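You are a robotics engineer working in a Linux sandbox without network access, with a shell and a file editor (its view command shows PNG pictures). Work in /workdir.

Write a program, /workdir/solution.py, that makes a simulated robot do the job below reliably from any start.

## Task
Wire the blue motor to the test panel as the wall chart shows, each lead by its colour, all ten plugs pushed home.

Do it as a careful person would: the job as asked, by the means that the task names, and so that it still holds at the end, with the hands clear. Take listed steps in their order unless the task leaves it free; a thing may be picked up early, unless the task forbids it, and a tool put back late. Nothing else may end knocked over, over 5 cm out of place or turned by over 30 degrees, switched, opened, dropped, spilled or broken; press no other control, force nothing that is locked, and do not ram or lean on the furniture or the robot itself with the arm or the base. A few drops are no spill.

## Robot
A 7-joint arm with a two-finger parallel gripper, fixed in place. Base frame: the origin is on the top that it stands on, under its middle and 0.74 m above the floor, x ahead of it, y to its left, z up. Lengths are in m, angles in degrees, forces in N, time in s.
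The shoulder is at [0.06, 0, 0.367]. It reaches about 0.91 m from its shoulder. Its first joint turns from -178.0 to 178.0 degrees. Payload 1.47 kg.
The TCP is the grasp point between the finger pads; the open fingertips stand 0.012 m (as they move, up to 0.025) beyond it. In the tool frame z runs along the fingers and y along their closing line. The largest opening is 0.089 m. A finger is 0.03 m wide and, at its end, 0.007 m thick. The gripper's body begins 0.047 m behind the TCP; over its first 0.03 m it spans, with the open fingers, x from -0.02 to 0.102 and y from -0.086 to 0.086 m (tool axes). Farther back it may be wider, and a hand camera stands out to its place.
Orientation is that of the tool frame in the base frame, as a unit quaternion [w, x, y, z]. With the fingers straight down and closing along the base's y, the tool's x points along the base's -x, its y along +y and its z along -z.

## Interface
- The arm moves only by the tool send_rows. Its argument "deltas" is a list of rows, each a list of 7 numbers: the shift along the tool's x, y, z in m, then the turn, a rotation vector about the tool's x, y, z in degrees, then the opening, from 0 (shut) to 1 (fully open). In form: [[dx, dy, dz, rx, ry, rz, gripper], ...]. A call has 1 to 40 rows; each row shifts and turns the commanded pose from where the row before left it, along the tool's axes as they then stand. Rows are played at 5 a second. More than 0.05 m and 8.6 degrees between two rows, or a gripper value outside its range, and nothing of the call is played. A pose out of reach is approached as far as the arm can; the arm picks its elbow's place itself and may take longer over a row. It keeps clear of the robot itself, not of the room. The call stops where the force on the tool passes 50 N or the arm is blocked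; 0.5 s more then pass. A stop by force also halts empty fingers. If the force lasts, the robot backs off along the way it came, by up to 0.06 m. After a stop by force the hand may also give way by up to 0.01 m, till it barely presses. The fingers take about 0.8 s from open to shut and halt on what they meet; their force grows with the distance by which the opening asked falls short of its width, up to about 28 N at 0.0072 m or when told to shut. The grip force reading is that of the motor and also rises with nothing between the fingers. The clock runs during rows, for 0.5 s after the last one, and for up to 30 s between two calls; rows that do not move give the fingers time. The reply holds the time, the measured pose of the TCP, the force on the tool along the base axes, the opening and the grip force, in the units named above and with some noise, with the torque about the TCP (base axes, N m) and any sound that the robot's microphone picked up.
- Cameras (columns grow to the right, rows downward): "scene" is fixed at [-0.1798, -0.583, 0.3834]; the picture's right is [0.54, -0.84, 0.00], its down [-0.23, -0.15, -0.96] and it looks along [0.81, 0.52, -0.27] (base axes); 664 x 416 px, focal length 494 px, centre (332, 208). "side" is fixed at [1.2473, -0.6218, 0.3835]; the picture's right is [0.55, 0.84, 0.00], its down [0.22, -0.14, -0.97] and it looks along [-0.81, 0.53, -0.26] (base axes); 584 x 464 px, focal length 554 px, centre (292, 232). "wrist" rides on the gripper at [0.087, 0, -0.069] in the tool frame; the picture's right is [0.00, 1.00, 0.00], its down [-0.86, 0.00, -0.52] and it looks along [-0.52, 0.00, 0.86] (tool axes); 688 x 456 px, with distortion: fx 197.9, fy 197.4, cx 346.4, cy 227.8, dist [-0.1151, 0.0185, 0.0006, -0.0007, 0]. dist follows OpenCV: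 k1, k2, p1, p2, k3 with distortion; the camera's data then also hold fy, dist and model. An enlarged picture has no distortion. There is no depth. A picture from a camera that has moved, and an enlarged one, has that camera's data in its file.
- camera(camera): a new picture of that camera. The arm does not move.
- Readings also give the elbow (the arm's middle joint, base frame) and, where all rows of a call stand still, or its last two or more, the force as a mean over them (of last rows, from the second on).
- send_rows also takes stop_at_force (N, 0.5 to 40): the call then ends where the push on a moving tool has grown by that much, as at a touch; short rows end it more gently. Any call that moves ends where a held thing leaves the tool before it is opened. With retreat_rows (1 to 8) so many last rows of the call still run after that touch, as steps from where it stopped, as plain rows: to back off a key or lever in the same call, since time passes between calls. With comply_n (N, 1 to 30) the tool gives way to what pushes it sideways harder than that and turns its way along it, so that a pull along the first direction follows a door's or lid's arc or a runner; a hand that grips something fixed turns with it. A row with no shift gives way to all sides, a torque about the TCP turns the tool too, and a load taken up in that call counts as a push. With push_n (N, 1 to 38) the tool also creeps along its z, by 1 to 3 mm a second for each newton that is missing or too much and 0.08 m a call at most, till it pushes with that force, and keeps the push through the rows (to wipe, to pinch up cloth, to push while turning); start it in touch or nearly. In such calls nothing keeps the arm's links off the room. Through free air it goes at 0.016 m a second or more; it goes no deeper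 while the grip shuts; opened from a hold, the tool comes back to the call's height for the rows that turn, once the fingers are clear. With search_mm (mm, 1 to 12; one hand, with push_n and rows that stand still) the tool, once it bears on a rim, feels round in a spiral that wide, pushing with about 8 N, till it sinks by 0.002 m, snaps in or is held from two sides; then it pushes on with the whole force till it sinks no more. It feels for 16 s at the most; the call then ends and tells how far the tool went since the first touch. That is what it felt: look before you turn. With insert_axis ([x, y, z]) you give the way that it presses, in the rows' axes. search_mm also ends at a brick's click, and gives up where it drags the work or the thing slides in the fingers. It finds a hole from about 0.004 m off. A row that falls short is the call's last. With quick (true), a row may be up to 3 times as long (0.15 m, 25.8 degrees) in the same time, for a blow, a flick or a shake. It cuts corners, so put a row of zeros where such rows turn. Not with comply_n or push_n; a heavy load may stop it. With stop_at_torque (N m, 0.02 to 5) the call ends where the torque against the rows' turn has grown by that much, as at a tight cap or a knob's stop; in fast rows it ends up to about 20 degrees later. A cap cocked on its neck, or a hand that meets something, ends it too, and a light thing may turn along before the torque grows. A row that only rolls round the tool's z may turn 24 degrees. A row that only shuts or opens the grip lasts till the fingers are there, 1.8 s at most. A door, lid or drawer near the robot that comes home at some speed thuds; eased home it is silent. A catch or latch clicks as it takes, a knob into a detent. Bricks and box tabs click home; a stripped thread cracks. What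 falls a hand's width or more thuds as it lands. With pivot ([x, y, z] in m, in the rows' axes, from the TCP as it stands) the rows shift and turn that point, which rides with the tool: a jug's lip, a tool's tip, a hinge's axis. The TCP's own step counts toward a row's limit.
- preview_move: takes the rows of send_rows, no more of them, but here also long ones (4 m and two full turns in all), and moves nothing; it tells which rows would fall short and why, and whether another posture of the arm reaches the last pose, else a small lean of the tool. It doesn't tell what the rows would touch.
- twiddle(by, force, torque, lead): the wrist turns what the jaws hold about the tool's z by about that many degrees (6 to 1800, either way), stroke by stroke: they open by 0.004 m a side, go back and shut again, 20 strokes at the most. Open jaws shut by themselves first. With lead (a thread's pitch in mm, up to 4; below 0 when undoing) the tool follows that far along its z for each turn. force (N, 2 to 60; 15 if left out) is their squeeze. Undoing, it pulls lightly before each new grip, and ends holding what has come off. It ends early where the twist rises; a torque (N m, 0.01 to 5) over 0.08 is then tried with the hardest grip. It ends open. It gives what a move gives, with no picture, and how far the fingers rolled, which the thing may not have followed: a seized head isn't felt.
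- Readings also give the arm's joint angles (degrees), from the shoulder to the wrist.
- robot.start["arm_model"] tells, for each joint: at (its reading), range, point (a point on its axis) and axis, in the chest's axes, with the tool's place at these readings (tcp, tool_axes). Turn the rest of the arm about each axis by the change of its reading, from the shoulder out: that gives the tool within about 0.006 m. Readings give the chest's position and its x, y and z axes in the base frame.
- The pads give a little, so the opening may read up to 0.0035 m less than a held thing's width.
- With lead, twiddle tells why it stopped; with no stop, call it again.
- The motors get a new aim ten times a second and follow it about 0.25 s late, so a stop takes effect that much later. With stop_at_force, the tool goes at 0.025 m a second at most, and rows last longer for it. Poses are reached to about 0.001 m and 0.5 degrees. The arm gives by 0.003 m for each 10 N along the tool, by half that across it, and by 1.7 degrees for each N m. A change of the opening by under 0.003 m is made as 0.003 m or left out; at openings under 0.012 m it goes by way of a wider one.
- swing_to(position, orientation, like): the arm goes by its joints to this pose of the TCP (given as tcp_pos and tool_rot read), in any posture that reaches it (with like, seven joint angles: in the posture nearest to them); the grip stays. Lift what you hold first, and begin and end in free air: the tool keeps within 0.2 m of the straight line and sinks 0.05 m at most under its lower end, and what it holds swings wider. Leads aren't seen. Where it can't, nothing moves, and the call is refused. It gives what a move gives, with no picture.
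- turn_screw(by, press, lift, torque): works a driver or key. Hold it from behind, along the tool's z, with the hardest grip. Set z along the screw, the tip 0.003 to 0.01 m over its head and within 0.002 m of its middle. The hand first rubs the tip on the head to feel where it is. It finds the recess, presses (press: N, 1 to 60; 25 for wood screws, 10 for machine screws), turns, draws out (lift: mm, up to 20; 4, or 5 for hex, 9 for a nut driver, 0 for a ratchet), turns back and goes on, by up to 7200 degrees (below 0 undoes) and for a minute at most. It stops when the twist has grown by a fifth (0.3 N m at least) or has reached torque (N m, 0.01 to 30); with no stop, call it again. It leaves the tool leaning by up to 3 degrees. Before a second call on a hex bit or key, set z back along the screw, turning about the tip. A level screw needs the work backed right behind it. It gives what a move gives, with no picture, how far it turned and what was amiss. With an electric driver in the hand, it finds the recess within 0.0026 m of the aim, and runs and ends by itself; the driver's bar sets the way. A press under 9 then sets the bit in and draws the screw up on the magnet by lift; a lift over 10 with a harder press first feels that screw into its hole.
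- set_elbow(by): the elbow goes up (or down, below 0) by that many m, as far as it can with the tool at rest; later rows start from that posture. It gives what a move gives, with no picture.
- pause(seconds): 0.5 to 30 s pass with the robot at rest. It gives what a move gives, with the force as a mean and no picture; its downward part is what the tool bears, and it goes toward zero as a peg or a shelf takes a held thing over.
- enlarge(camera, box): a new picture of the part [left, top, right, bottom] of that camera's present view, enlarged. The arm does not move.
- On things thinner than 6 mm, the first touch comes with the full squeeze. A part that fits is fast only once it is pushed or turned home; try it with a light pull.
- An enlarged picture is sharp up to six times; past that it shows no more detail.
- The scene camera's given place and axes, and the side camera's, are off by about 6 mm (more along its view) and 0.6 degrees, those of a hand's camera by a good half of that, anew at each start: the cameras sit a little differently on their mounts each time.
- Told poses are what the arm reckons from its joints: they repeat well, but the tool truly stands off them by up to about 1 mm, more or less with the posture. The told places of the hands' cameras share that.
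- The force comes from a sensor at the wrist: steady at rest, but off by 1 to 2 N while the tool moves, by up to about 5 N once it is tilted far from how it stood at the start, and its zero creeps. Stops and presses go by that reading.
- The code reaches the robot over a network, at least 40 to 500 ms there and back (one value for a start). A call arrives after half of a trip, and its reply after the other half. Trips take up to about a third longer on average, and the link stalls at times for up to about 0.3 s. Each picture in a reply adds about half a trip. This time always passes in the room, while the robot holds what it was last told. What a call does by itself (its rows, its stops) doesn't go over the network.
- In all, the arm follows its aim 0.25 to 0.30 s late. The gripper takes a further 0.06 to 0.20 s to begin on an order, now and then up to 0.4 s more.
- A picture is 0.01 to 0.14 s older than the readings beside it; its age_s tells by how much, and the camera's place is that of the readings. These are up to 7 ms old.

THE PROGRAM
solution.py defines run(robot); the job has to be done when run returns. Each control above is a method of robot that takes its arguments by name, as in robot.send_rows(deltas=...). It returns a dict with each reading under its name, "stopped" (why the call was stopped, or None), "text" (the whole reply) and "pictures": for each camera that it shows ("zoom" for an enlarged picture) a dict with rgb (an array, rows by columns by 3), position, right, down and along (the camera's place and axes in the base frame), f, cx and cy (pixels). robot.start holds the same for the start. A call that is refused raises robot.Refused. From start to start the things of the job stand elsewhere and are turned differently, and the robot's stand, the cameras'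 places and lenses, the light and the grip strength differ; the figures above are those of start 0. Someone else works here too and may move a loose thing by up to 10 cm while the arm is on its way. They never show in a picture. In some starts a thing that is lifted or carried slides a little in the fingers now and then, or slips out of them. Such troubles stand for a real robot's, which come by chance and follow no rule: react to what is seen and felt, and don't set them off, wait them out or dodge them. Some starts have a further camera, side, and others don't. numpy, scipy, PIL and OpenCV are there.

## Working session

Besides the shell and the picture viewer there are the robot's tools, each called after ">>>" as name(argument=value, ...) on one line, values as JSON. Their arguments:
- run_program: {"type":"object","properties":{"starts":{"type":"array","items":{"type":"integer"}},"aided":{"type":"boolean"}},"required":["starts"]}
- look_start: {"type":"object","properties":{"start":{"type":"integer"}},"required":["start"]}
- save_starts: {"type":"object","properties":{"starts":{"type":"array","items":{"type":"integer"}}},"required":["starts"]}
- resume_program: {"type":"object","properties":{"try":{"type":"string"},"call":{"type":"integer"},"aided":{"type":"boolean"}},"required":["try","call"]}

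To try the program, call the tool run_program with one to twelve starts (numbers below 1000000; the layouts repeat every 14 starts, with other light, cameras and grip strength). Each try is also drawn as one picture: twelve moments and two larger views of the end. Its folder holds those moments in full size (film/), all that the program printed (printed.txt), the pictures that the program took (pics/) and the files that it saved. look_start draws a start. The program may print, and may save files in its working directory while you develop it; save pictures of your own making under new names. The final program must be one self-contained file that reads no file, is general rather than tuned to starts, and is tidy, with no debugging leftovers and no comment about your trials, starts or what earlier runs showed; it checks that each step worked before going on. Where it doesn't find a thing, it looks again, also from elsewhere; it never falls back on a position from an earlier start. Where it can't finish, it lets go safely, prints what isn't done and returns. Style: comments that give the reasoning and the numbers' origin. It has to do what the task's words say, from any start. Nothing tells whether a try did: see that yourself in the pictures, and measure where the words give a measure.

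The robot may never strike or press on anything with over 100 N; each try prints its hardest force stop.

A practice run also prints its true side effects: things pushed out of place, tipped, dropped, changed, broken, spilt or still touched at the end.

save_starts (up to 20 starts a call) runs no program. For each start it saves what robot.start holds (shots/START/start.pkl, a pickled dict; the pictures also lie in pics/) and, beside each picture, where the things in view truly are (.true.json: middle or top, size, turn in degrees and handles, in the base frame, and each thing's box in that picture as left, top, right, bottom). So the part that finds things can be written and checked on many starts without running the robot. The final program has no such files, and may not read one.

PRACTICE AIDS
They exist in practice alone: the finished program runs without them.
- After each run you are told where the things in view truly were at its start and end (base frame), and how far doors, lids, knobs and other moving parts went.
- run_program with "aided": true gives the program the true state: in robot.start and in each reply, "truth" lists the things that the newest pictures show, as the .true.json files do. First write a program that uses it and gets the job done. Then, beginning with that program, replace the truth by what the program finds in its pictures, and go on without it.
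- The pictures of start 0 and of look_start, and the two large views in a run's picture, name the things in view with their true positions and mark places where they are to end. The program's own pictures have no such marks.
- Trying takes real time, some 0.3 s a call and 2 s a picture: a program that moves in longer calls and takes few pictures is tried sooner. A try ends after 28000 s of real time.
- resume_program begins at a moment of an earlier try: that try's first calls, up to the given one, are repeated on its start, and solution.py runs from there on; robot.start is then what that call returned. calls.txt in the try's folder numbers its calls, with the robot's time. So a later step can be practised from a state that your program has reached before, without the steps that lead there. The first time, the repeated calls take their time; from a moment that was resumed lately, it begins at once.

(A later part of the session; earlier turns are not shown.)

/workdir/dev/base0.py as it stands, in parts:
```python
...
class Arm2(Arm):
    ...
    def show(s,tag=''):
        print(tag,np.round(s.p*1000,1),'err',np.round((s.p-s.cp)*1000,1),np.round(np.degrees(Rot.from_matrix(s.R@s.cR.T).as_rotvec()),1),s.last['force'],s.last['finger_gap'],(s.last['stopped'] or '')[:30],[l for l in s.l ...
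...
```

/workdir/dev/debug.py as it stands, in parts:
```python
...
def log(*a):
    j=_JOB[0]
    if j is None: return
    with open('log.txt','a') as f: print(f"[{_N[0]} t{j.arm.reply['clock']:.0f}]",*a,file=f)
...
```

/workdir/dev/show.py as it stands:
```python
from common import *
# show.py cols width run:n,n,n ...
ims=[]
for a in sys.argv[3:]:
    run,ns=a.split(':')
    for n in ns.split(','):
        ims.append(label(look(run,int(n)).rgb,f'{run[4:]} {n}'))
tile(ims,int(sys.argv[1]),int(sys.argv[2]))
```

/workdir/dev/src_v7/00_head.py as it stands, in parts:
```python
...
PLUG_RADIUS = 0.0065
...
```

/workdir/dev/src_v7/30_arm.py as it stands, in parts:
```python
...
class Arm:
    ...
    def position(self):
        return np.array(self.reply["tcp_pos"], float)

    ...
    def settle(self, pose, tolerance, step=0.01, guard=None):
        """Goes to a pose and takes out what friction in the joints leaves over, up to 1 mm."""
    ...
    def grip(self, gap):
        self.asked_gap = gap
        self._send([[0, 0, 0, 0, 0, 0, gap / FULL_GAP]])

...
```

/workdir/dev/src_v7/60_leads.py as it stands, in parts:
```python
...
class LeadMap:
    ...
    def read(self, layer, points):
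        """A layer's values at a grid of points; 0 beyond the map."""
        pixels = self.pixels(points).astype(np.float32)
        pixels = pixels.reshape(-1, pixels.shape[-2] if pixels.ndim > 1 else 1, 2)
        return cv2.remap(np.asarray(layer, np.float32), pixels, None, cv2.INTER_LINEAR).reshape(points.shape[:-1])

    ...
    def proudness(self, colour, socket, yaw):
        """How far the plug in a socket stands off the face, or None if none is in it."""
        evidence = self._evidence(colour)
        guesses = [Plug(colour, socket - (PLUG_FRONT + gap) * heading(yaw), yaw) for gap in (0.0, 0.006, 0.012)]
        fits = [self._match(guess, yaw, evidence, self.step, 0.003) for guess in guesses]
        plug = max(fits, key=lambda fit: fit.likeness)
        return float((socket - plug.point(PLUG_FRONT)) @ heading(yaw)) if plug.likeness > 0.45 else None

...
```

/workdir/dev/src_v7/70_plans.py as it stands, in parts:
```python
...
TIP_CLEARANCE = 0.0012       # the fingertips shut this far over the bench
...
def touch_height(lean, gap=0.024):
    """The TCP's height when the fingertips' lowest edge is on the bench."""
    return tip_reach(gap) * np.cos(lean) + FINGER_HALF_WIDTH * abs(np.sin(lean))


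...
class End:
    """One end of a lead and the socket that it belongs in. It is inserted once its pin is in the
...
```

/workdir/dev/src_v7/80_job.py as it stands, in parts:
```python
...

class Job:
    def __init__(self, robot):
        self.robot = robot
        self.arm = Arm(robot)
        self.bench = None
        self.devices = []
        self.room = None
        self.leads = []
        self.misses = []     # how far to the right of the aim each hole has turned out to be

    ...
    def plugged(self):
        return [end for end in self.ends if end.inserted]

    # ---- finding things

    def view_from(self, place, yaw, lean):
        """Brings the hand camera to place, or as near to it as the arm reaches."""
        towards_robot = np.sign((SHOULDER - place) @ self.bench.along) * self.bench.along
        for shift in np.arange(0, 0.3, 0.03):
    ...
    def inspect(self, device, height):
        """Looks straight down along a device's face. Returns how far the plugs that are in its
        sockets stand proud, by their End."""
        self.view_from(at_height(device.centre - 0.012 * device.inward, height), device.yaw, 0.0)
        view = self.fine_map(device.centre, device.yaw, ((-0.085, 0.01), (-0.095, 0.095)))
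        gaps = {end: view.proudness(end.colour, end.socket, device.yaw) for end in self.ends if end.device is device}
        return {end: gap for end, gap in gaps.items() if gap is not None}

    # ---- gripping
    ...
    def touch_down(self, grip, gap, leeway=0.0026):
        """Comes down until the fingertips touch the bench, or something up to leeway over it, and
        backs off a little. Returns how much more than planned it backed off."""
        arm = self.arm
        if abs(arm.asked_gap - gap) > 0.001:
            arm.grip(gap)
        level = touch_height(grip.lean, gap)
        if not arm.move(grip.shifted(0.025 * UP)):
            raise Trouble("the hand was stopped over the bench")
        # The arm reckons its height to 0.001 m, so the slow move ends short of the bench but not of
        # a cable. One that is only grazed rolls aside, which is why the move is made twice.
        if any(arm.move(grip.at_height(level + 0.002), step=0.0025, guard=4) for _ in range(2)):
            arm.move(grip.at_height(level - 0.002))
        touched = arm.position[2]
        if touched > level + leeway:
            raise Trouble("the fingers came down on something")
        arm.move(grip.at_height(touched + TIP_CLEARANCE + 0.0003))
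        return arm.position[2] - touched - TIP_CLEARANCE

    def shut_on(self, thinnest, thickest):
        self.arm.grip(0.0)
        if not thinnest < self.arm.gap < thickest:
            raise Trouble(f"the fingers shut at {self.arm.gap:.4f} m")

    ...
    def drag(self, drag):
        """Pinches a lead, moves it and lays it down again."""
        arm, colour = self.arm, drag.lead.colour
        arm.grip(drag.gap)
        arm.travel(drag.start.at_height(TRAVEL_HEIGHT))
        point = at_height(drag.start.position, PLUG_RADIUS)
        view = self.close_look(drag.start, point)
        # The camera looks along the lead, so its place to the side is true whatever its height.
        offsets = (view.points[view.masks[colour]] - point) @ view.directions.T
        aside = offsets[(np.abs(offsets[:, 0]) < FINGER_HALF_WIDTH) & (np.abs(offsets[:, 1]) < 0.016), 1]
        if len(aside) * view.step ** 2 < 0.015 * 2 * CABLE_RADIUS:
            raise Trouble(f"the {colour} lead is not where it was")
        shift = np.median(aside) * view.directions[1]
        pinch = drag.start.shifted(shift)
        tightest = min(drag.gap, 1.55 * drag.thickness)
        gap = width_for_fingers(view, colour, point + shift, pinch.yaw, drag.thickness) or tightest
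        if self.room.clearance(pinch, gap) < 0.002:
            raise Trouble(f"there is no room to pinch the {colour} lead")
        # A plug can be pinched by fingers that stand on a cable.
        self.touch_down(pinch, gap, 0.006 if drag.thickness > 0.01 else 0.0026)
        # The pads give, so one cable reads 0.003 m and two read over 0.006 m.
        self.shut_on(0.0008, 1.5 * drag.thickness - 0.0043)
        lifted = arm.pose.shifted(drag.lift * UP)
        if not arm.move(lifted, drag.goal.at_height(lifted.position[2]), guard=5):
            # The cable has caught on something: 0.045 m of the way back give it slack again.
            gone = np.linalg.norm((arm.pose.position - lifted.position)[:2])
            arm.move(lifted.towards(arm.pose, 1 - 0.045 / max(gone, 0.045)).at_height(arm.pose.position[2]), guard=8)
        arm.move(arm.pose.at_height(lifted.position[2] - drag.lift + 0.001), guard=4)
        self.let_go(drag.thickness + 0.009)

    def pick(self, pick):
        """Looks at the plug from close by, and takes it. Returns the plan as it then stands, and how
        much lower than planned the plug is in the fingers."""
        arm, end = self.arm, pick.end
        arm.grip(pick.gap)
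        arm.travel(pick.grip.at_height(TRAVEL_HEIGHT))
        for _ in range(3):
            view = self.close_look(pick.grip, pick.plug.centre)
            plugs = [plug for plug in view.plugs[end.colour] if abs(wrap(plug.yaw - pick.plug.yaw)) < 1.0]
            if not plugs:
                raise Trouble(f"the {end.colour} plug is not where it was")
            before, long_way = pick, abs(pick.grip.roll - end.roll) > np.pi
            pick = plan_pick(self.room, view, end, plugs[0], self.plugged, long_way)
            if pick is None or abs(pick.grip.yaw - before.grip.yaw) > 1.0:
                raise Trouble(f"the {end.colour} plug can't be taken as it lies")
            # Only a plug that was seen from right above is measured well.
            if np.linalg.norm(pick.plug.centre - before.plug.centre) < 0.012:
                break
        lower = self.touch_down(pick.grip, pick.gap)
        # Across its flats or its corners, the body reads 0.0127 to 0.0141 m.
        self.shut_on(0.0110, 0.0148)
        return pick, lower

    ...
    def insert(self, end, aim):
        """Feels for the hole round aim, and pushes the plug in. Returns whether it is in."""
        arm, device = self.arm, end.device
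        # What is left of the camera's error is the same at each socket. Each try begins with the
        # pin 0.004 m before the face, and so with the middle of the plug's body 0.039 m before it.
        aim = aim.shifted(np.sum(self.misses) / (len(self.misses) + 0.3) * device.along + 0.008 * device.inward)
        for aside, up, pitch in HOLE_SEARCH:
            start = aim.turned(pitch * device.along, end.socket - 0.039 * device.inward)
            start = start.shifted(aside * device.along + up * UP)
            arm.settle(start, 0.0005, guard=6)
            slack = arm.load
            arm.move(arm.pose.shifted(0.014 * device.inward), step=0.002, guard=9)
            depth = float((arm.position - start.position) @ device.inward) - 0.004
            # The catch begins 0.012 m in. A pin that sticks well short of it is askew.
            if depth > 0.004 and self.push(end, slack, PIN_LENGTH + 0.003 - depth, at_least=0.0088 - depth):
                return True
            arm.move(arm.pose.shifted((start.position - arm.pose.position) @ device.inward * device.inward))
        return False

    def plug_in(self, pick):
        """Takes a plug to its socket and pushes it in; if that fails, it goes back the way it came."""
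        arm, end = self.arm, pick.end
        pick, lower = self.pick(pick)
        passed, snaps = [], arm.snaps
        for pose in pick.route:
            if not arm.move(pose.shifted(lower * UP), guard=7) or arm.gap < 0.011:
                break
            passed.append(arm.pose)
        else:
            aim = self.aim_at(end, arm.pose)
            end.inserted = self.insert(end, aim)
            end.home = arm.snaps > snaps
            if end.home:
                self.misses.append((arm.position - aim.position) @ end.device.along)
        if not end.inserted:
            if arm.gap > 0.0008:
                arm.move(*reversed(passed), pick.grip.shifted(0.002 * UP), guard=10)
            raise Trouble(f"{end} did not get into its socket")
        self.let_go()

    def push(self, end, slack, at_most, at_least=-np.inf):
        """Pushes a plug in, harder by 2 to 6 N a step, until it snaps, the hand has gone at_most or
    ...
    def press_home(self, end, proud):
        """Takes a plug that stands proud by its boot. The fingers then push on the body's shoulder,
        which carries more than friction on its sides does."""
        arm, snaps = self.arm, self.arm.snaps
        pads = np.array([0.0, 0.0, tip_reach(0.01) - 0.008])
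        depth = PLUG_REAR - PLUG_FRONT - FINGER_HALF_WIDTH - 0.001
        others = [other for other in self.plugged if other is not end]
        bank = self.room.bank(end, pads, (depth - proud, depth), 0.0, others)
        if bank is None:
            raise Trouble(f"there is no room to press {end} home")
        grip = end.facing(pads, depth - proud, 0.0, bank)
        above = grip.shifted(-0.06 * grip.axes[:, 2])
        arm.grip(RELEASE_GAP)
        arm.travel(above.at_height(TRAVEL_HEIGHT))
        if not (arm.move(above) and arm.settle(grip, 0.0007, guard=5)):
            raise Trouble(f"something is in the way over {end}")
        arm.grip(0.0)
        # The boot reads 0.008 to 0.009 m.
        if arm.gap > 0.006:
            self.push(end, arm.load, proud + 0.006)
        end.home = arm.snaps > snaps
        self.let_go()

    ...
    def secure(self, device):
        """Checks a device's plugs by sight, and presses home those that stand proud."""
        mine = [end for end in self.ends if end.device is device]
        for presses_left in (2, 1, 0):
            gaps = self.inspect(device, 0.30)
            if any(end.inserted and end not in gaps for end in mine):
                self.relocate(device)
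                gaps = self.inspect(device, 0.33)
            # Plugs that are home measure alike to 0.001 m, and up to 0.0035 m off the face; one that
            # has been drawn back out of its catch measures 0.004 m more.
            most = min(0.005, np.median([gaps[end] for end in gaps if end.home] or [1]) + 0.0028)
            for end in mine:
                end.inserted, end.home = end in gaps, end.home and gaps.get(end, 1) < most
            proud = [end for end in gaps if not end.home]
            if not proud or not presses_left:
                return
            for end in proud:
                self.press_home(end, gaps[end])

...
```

View /workdir/v/a.png

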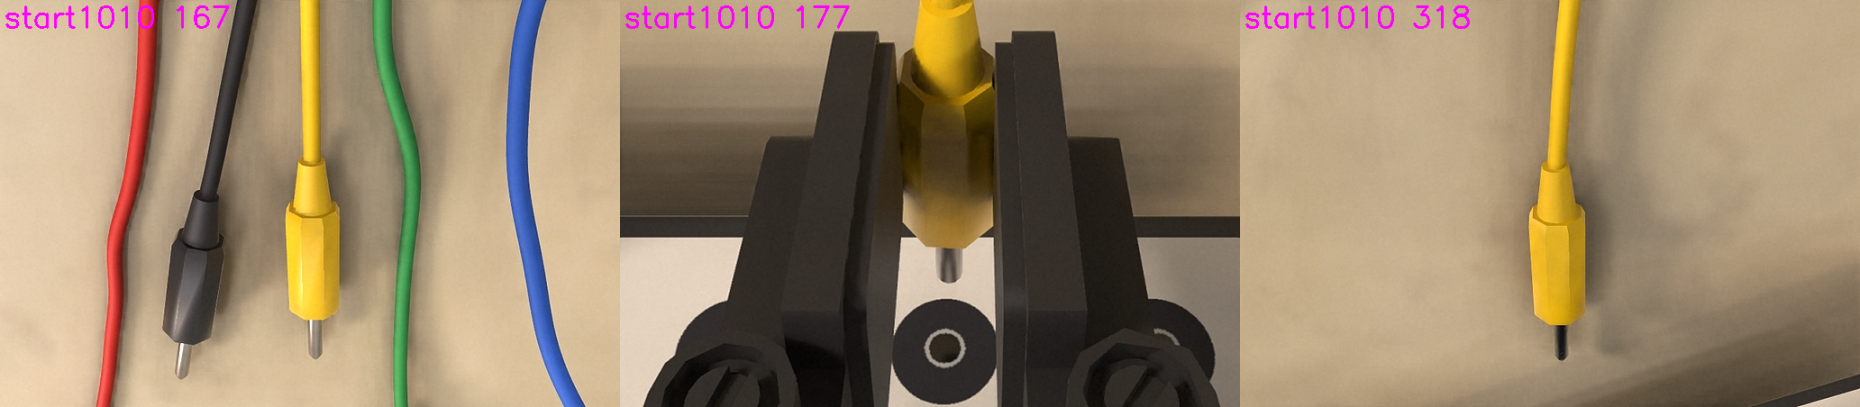

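```bash
cd /workdir; grep -B3 -A2 "left the tool" runs/0{15,19,20}*/trace.txt | cut -c1-250; grep -l "left the tool" runs/*/trace.txt
```

```text
runs/015_start26/trace.txt-286 send_rows {} 2 t 469.9 [0.2114, 0.2446, 0.0512] F [0.1, 0.3, -0.3] gap 0.0248 J [58.0, 14.3, 0.2, 163.8, 0.2, 2.0, 35.4]   []
runs/015_start26/trace.txt-287 send_rows {'stop_at_force': 4} 1 t 471.5 [0.2119, 0.2446, 0.0271] F [0.4, 0.2, 0.6] gap 0.0248 J [58.0, 21.4, 0.2, 162.2, 0.2, -3.6, 35.3]   []
runs/015_start26/trace.txt-288 send_rows {} 1 t 472.4 [0.2119, 0.245, 0.0249] F [-0.8, -1.1, 7.5] gap 0.0253 J [58.2, 22.1, 0.0, 161.9, 0.2, -3.9, 35.2]   []
runs/015_start26/trace.txt:289 send_rows {} 1 t 473.1 [0.2119, 0.2448, 0.0249] F [0.6, -0.3, 1.3] gap 0.0235 J [58.2, 22.0, 0.0, 161.9, 0.1, -3.9, 35.0] STOP stopped in row 1: the held thing left the tool; the commanded pose is now the measured one [
runs/015_start26/trace.txt-290 send_rows {} 1 t 474.3 [0.2119, 0.245, 0.025] F [0.3, 0.3, 0.7] gap 0.0127 J [58.2, 22.0, 0.0, 161.9, 0.1, -3.9, 35.0]   []
runs/015_start26/trace.txt-291 send_rows {'stop_at_force': 5} 4 t 476.8 [0.1964, 0.2718, 0.0408] F [0.7, 0.4, -0.1] gap 0.0127 J [66.2, 18.5, -0.6, 160.1, 9.3, 1.4, 50.2]   []
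runs/014_start1/trace.txt
runs/015_start26/trace.txt
runs/021_start1010/trace.txt
runs/021_start1011/trace.txt
```

```bash
cd /workdir; grep -B4 -A4 "left the tool" runs/021_start1011/trace.txt runs/014_start1/trace.txt | cut -c1-220; grep -v "down\|push\|insert" runs/021_start1011/log.txt | cut -c1-130
```

```text
runs/021_start1011/trace.txt-202 send_rows {'stop_at_force': 4} 3 t 348.2 [0.4182, -0.0622, 0.0284] F [-0.9, 2.2, 4.5] gap 0.0157 J [-9.6, 25.8, -0.1, 148.1, 1.0, 6.1, -19.9]   []
runs/021_start1011/trace.txt-203 send_rows {} 1 t 349.1 [0.4187, -0.0635, 0.0268] F [-2.1, 0.3, 11.6] gap 0.0163 J [-9.2, 26.3, -0.5, 147.9, 0.8, 5.9, -19.8]   []
runs/021_start1011/trace.txt-204 send_rows {} 1 t 349.9 [0.4181, -0.0623, 0.0281] F [-0.4, 1.4, 2.4] gap 0.0157 J [-9.3, 25.9, -0.4, 148.1, 0.7, 6.0, -20.0]   []
runs/021_start1011/trace.txt-205 send_rows {} 1 t 351.8 [0.4177, -0.0616, 0.0289] F [-1.5, 3.2, 6.2] gap 0.0032 J [-9.2, 25.7, -0.4, 148.0, 0.9, 6.7, -19.8]   []
runs/021_start1011/trace.txt:206 send_rows {'stop_at_force': 5} 5 t 353.9 [0.4179, -0.0627, 0.0688] F [-0.4, -0.6, -0.1] gap 0.0045 J [-9.1, 16.9, -0.7, 150.0, 0.5, 13.4, -19.8] STOP stopped in row 2: the held thing left
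runs/021_start1011/trace.txt-207 send_rows {'stop_at_force': 8} 1 t 354.8 [0.4181, -0.0627, 0.0685] F [-0.2, -0.4, -0.2] gap 0.0045 J [-9.1, 17.0, -0.7, 149.9, 0.5, 13.4, -19.8]   []
runs/021_start1011/trace.txt-208 send_rows {'stop_at_force': 4} 1 t 357.3 [0.4177, -0.0619, 0.0325] F [-0.9, 2.3, 2.2] gap 0.0045 J [-9.4, 24.9, -0.3, 148.3, 0.8, 7.3, -19.8] STOP stopped in row 1: the force on the tool 
runs/021_start1011/trace.txt-209 send_rows {} 1 t 358.5 [0.4179, -0.0627, 0.0326] F [-0.6, 1.0, 1.2] gap 0.0163 J [-8.9, 24.9, -0.8, 148.5, 0.6, 6.6, -19.5]   []
runs/021_start1011/trace.txt-210 send_rows {'stop_at_force': 5} 6 t 367.4 [0.4177, -0.0628, 0.2401] F [-0.2, -0.1, 0.2] gap 0.0163 J [-8.1, -13.3, -1.6, 146.4, -0.9, 46.8, -18.5]   []
--
runs/014_start1/trace.txt-227 enlarge {'camera': 'wrist', 'box': [291, 141, 405, 254]} 0 t None None F None gap None J None   []
runs/014_start1/trace.txt-228 send_rows {} 2 t 429.1 [0.4163, 0.0513, 0.0513] F [0.6, -0.1, 0.3] gap 0.0248 J [7.3, 20.4, 0.7, 150.2, -0.4, 9.4, -1.9]   []
runs/014_start1/trace.txt-229 send_rows {'stop_at_force': 4} 1 t 430.7 [0.4152, 0.0511, 0.0268] F [0.4, -0.3, 0.1] gap 0.0248 J [7.4, 25.8, 0.5, 149.0, -0.5, 5.1, -1.9]   []
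runs/014_start1/trace.txt-230 send_rows {} 1 t 432.1 [0.4158, 0.0514, 0.0257] F [-1.4, -0.4, 7.6] gap 0.0236 J [8.0, 26.1, 0.1, 148.9, -0.5, 4.8, -1.5]   []
runs/014_start1/trace.txt:231 send_rows {} 1 t 432.9 [0.4157, 0.0518, 0.0266] F [0.4, -0.1, 0.4] gap 0.0239 J [8.0, 25.9, 0.2, 148.9, -0.5, 5.0, -1.5] STOP stopped in row 1: the held thing left the tool; the commanded po
runs/014_start1/trace.txt-232 send_rows {} 1 t 434.2 [0.4157, 0.0518, 0.0266] F [0.2, -0.3, 0.0] gap 0.0127 J [8.0, 25.9, 0.2, 149.0, -0.5, 5.0, -1.5]   []
runs/014_start1/trace.txt-233 send_rows {'stop_at_force': 5} 3 t 436.4 [0.4279, 0.0713, 0.0423] F [0.1, -0.3, -0.1] gap 0.0127 J [13.1, 23.7, -1.4, 146.8, 4.0, 9.5, 9.3]   []
runs/014_start1/trace.txt-234 send_rows {'stop_at_force': 4} 1 t 437.5 [0.4282, 0.0716, 0.0283] F [0.4, -0.1, 0.2] gap 0.0127 J [12.6, 26.7, -0.9, 146.0, 4.2, 7.3, 9.0]   []
runs/014_start1/trace.txt-235 send_rows {} 1 t 438.8 [0.4283, 0.0715, 0.0282] F [0.3, -0.1, 0.3] gap 0.0217 J [12.6, 26.7, -0.9, 146.0, 4.2, 7.2, 9.0]   []
[18 t15] wiring [('yellow', [('p', 0), ('m', 1)]), ('green', [('p', 1), ('m', 0)]), ('red', [('p', 2), ('m', 2)]), ('blue', [('p',
[21 t17] green Drag cable [0.541 0.002] [ 0.   -0.15] 0 
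[37 t54] green Drag plug [ 0.455 -0.089] [-0.145  0.039] 53 
[53 t91] the green plug at the panel Pick
[82 t140] green Drag RAKE [0.74  0.012] [-0.021 -0.077] 0 
[94 t166] green Drag plug [ 0.742 -0.024] [ 0.013 -0.048] -11 
[106 t190] green Drag cable [ 0.693 -0.026] [ 0.013 -0.048] -3 
[123 t223] the green plug at the motor Pick
[160 t279] the yellow plug at the motor Pick
[194 t334] yellow Drag cable [ 0.418 -0.062] [-0.11  0.  ] -10 HIGH
[213 t370] yellow Drag plug [ 0.368 -0.065] [-0.048  0.013] -11 
[229 t402] the yellow plug at the panel Pick
[261 t452] the blue plug at the panel Pick
[292 t506] the blue plug at the motor Pick
[327 t559] the black plug at the motor Pick
[367 t617] the black plug at the panel Pick
[398 t670] the red plug at the panel Pick
[427 t719] the red plug at the motor Pick
[463 t777] inspect panel {'green': 1.5, 'yellow': 1.5, 'blue': 2.0, 'black': 1.0, 'red': 1.5}
[465 t780] inspect motor {'green': 1.0, 'yellow': 1.0, 'blue': 1.0, 'black': 1.0, 'red': 1.0}
```

```bash
cd /workdir; python - <<'EOF'
def sub(path, old, new):
    s=open(path).read()
    assert s.count(old)==1, (path, old, s.count(old))
    open(path,'w').write(s.replace(old,new))
J='src/80_job.py'
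sub(J,'''class Job:
''','''# What the opening reads on a plug's body: 0.0127 m across its flats, 0.0141 m across its corners.
BODY_GAPS = (0.0110, 0.0148)


class Job:
''')
sub(J,'''        return [end for end in self.ends if end.inserted]

''','''        return [end for end in self.ends if end.inserted]

    @property
    def holds_plug(self):
        return self.arm.gap > BODY_GAPS[0]

''')
sub(J,'''        backs off a little. Returns how much more than planned it backed off."""''','''        backs off a little. Returns the TCP's height at the touch."""''')
sub(J,'''        return arm.position[2] - touched - TIP_CLEARANCE
''','''        return touched
''')
sub(J,'''        lower = self.touch_down(pick.grip, pick.gap)
        # Across its flats or its corners, the body reads 0.0127 to 0.0141 m.
        self.shut_on(0.0110, 0.0148)
''','''        touched = self.touch_down(pick.grip, pick.gap)
        if touched > touch_height(pick.grip.lean, pick.gap) + 0.0015:
            # A finger on a cable's flank would leave the pads only the plug's top; closer in it gets past.
            touched = self.touch_down(pick.grip, max(pick.gap - 0.005, 2 * PLUG_RADIUS + 0.003))
        lower = arm.position[2] - touched - TIP_CLEARANCE
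        self.shut_on(*BODY_GAPS)
''')
sub(J,'''            arm.settle(start, 0.0005, guard=6)
            slack = arm.load
''','''            arm.settle(start, 0.0005, guard=6)
            if not self.holds_plug:
                break
            slack = arm.load
''')
sub(J,'''@ device.inward * device.inward))
        return False
''','''@ device.inward * device.inward))
            if not self.holds_plug:
                # A plug that has slipped from the fingers may have stayed in the hole.
                return depth > 0.004
        return False
''')
sub(J,'''guard=7) or arm.gap < 0.011:''','''guard=7) or not self.holds_plug:''')
sub(J,'''            if arm.gap > 0.0008:
''','''            if arm.gap > THINNEST_GRIP:
''')
sub(J,'''self.shut_on(0.0008, 1.5''','''self.shut_on(THINNEST_GRIP, 1.5''')
sub(J,'''BODY_GAPS = (0.0110, 0.0148)
''','''BODY_GAPS = (0.0110, 0.0148)
THINNEST_GRIP = 0.0008       # under this the fingers are empty
''')
sub(J,'''        """Looks straight down along a device's face. Returns how far the plugs that are in its
        sockets stand proud, by their End."""''','''        """Looks straight down along a device's face. Returns how far the plugs that were put into its
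        sockets stand proud, by their End; inf for one that is not there."""''')
sub(J,'''        gaps = {end: view.proudness(end.colour, end.socket, device.yaw) for end in self.ends if end.device is device}
        return {end: gap for end, gap in gaps.items() if gap is not None}
''','''        return {end: view.proudness(end.colour, end.socket, device.yaw) for end in self.plugged if end.device is device}
''')
sub('src/60_leads.py','''stands off the face, or None if none is in it."""''','''stands off the face; inf if none is in it."""''')
sub('src/60_leads.py','''if plug.likeness > 0.45 else None''','''if plug.likeness > 0.45 else np.inf''')
sub(J,'''        mine = [end for end in self.ends if end.device is device]
        for presses_left in (2, 1, 0):
            gaps = self.inspect(device, 0.30)
            if any(end.inserted and end not in gaps for end in mine):
''','''        for presses_left in (2, 1, 0):
            gaps = self.inspect(device, 0.30)
            if np.inf in gaps.values():
''')
sub(J,'''            for end in mine:
                end.inserted, end.home = end in gaps, end.home and gaps.get(end, 1) < most
            proud = [end for end in gaps if not end.home]
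''','''            for end, gap in gaps.items():
                end.inserted, end.home = gap < np.inf, end.home and gap < most
            proud = [end for end in gaps if end.inserted and not end.home]
''')
sub(J,'''        # The boot reads 0.008 to 0.009 m.
        if arm.gap > 0.006:
            self.push(end, arm.load, proud + 0.006)
''','''        # The boot reads 0.008 to 0.009 m. With no boot there, the plug lies on the bench below.
        end.inserted = arm.gap > 0.006
        if end.inserted:
            self.push(end, arm.load, proud + 0.006)
''')
EOF
dev/build.sh; awk 'length>120 {print FILENAME":"FNR": "length}' src/*.py; grep -h "boot" runs/01[1-9]*/log.txt | awk '{print $NF}' | sort -g | uniq -c | tr '\n' ';'
```

```text
      2 0.008;      2 0.0084;      1 0.0087;      7 0.0088;      1 0.009;      1 0.0112;      1 0.0115;
```

```bash
cd /workdir; grep -h "insert" runs/021_start1010/log.txt runs/021_start1012/log.txt | cut -c1-90; python - <<'EOF'
import re,subprocess
args=[]
for run in ('021_start1010','021_start1012'):
    ns=[]
    for l in open(f'/workdir/runs/{run}/log.txt'):
        m=re.match(r'\[(\d+) .*insert \w+ calls (\d+)',l)
        if m: ns.append(int(m[1])-int(m[2]))
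    args.append(run+':'+','.join(map(str,ns)))
print(args)
subprocess.run(['python','dev/show.py','6','315',*args],cwd='/workdir')
EOF
```

```text
[125 t217] insert True calls 13 miss [-0.0009  0.0302 -0.0002]
[158 t265] insert True calls 14 miss [-0.0004  0.0299 -0.0007]
[309 t438] insert False calls 132 miss [0.0014 0.0065 0.0082]
[358 t500] insert True calls 30 miss [-0.0009  0.0338  0.0014]
[390 t550] insert True calls 12 miss [-0.0003  0.0303 -0.0001]
[421 t601] insert True calls 11 miss [-0.0005  0.0299 -0.0005]
[459 t658] insert True calls 19 miss [-0.0013  0.0313  0.0001]
[495 t708] insert True calls 17 miss [-0.0011  0.03    0.0011]
[526 t758] insert True calls 11 miss [-0.0009  0.0299 -0.0003]
[569 t818] insert True calls 23 miss [-0.0007  0.0328  0.0008]
[600 t868] insert True calls 12 miss [-0.0008  0.0306  0.0006]
[66 t103] insert True calls 15 miss [ 0.0005  0.0316 -0.0009]
[102 t159] insert True calls 17 miss [ 0.      0.0302 -0.0004]
[185 t302] insert True calls 27 miss [ 0.0001  0.0311 -0.0028]
[237 t385] insert True calls 16 miss [ 0.0004  0.029  -0.0001]
[270 t440] insert True calls 13 miss [ 0.0004  0.0313 -0.0006]
[341 t531] insert True calls 52 miss [-0.0001  0.0262 -0.0005]
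[375 t585] insert True calls 15 miss [ 0.0002  0.0305 -0.0008]
[409 t640] insert True calls 14 miss [-0.      0.0312 -0.001 ]
[443 t696] insert True calls 14 miss [ 0.0004  0.0313 -0.0011]
[477 t751] insert True calls 15 miss [-0.0001  0.0307 -0.0007]
['021_start1010:112,144,177,328,378,410,440,478,515,546,588', '021_start1012:51,85,158,221,257,289,360,395,429,462']
```

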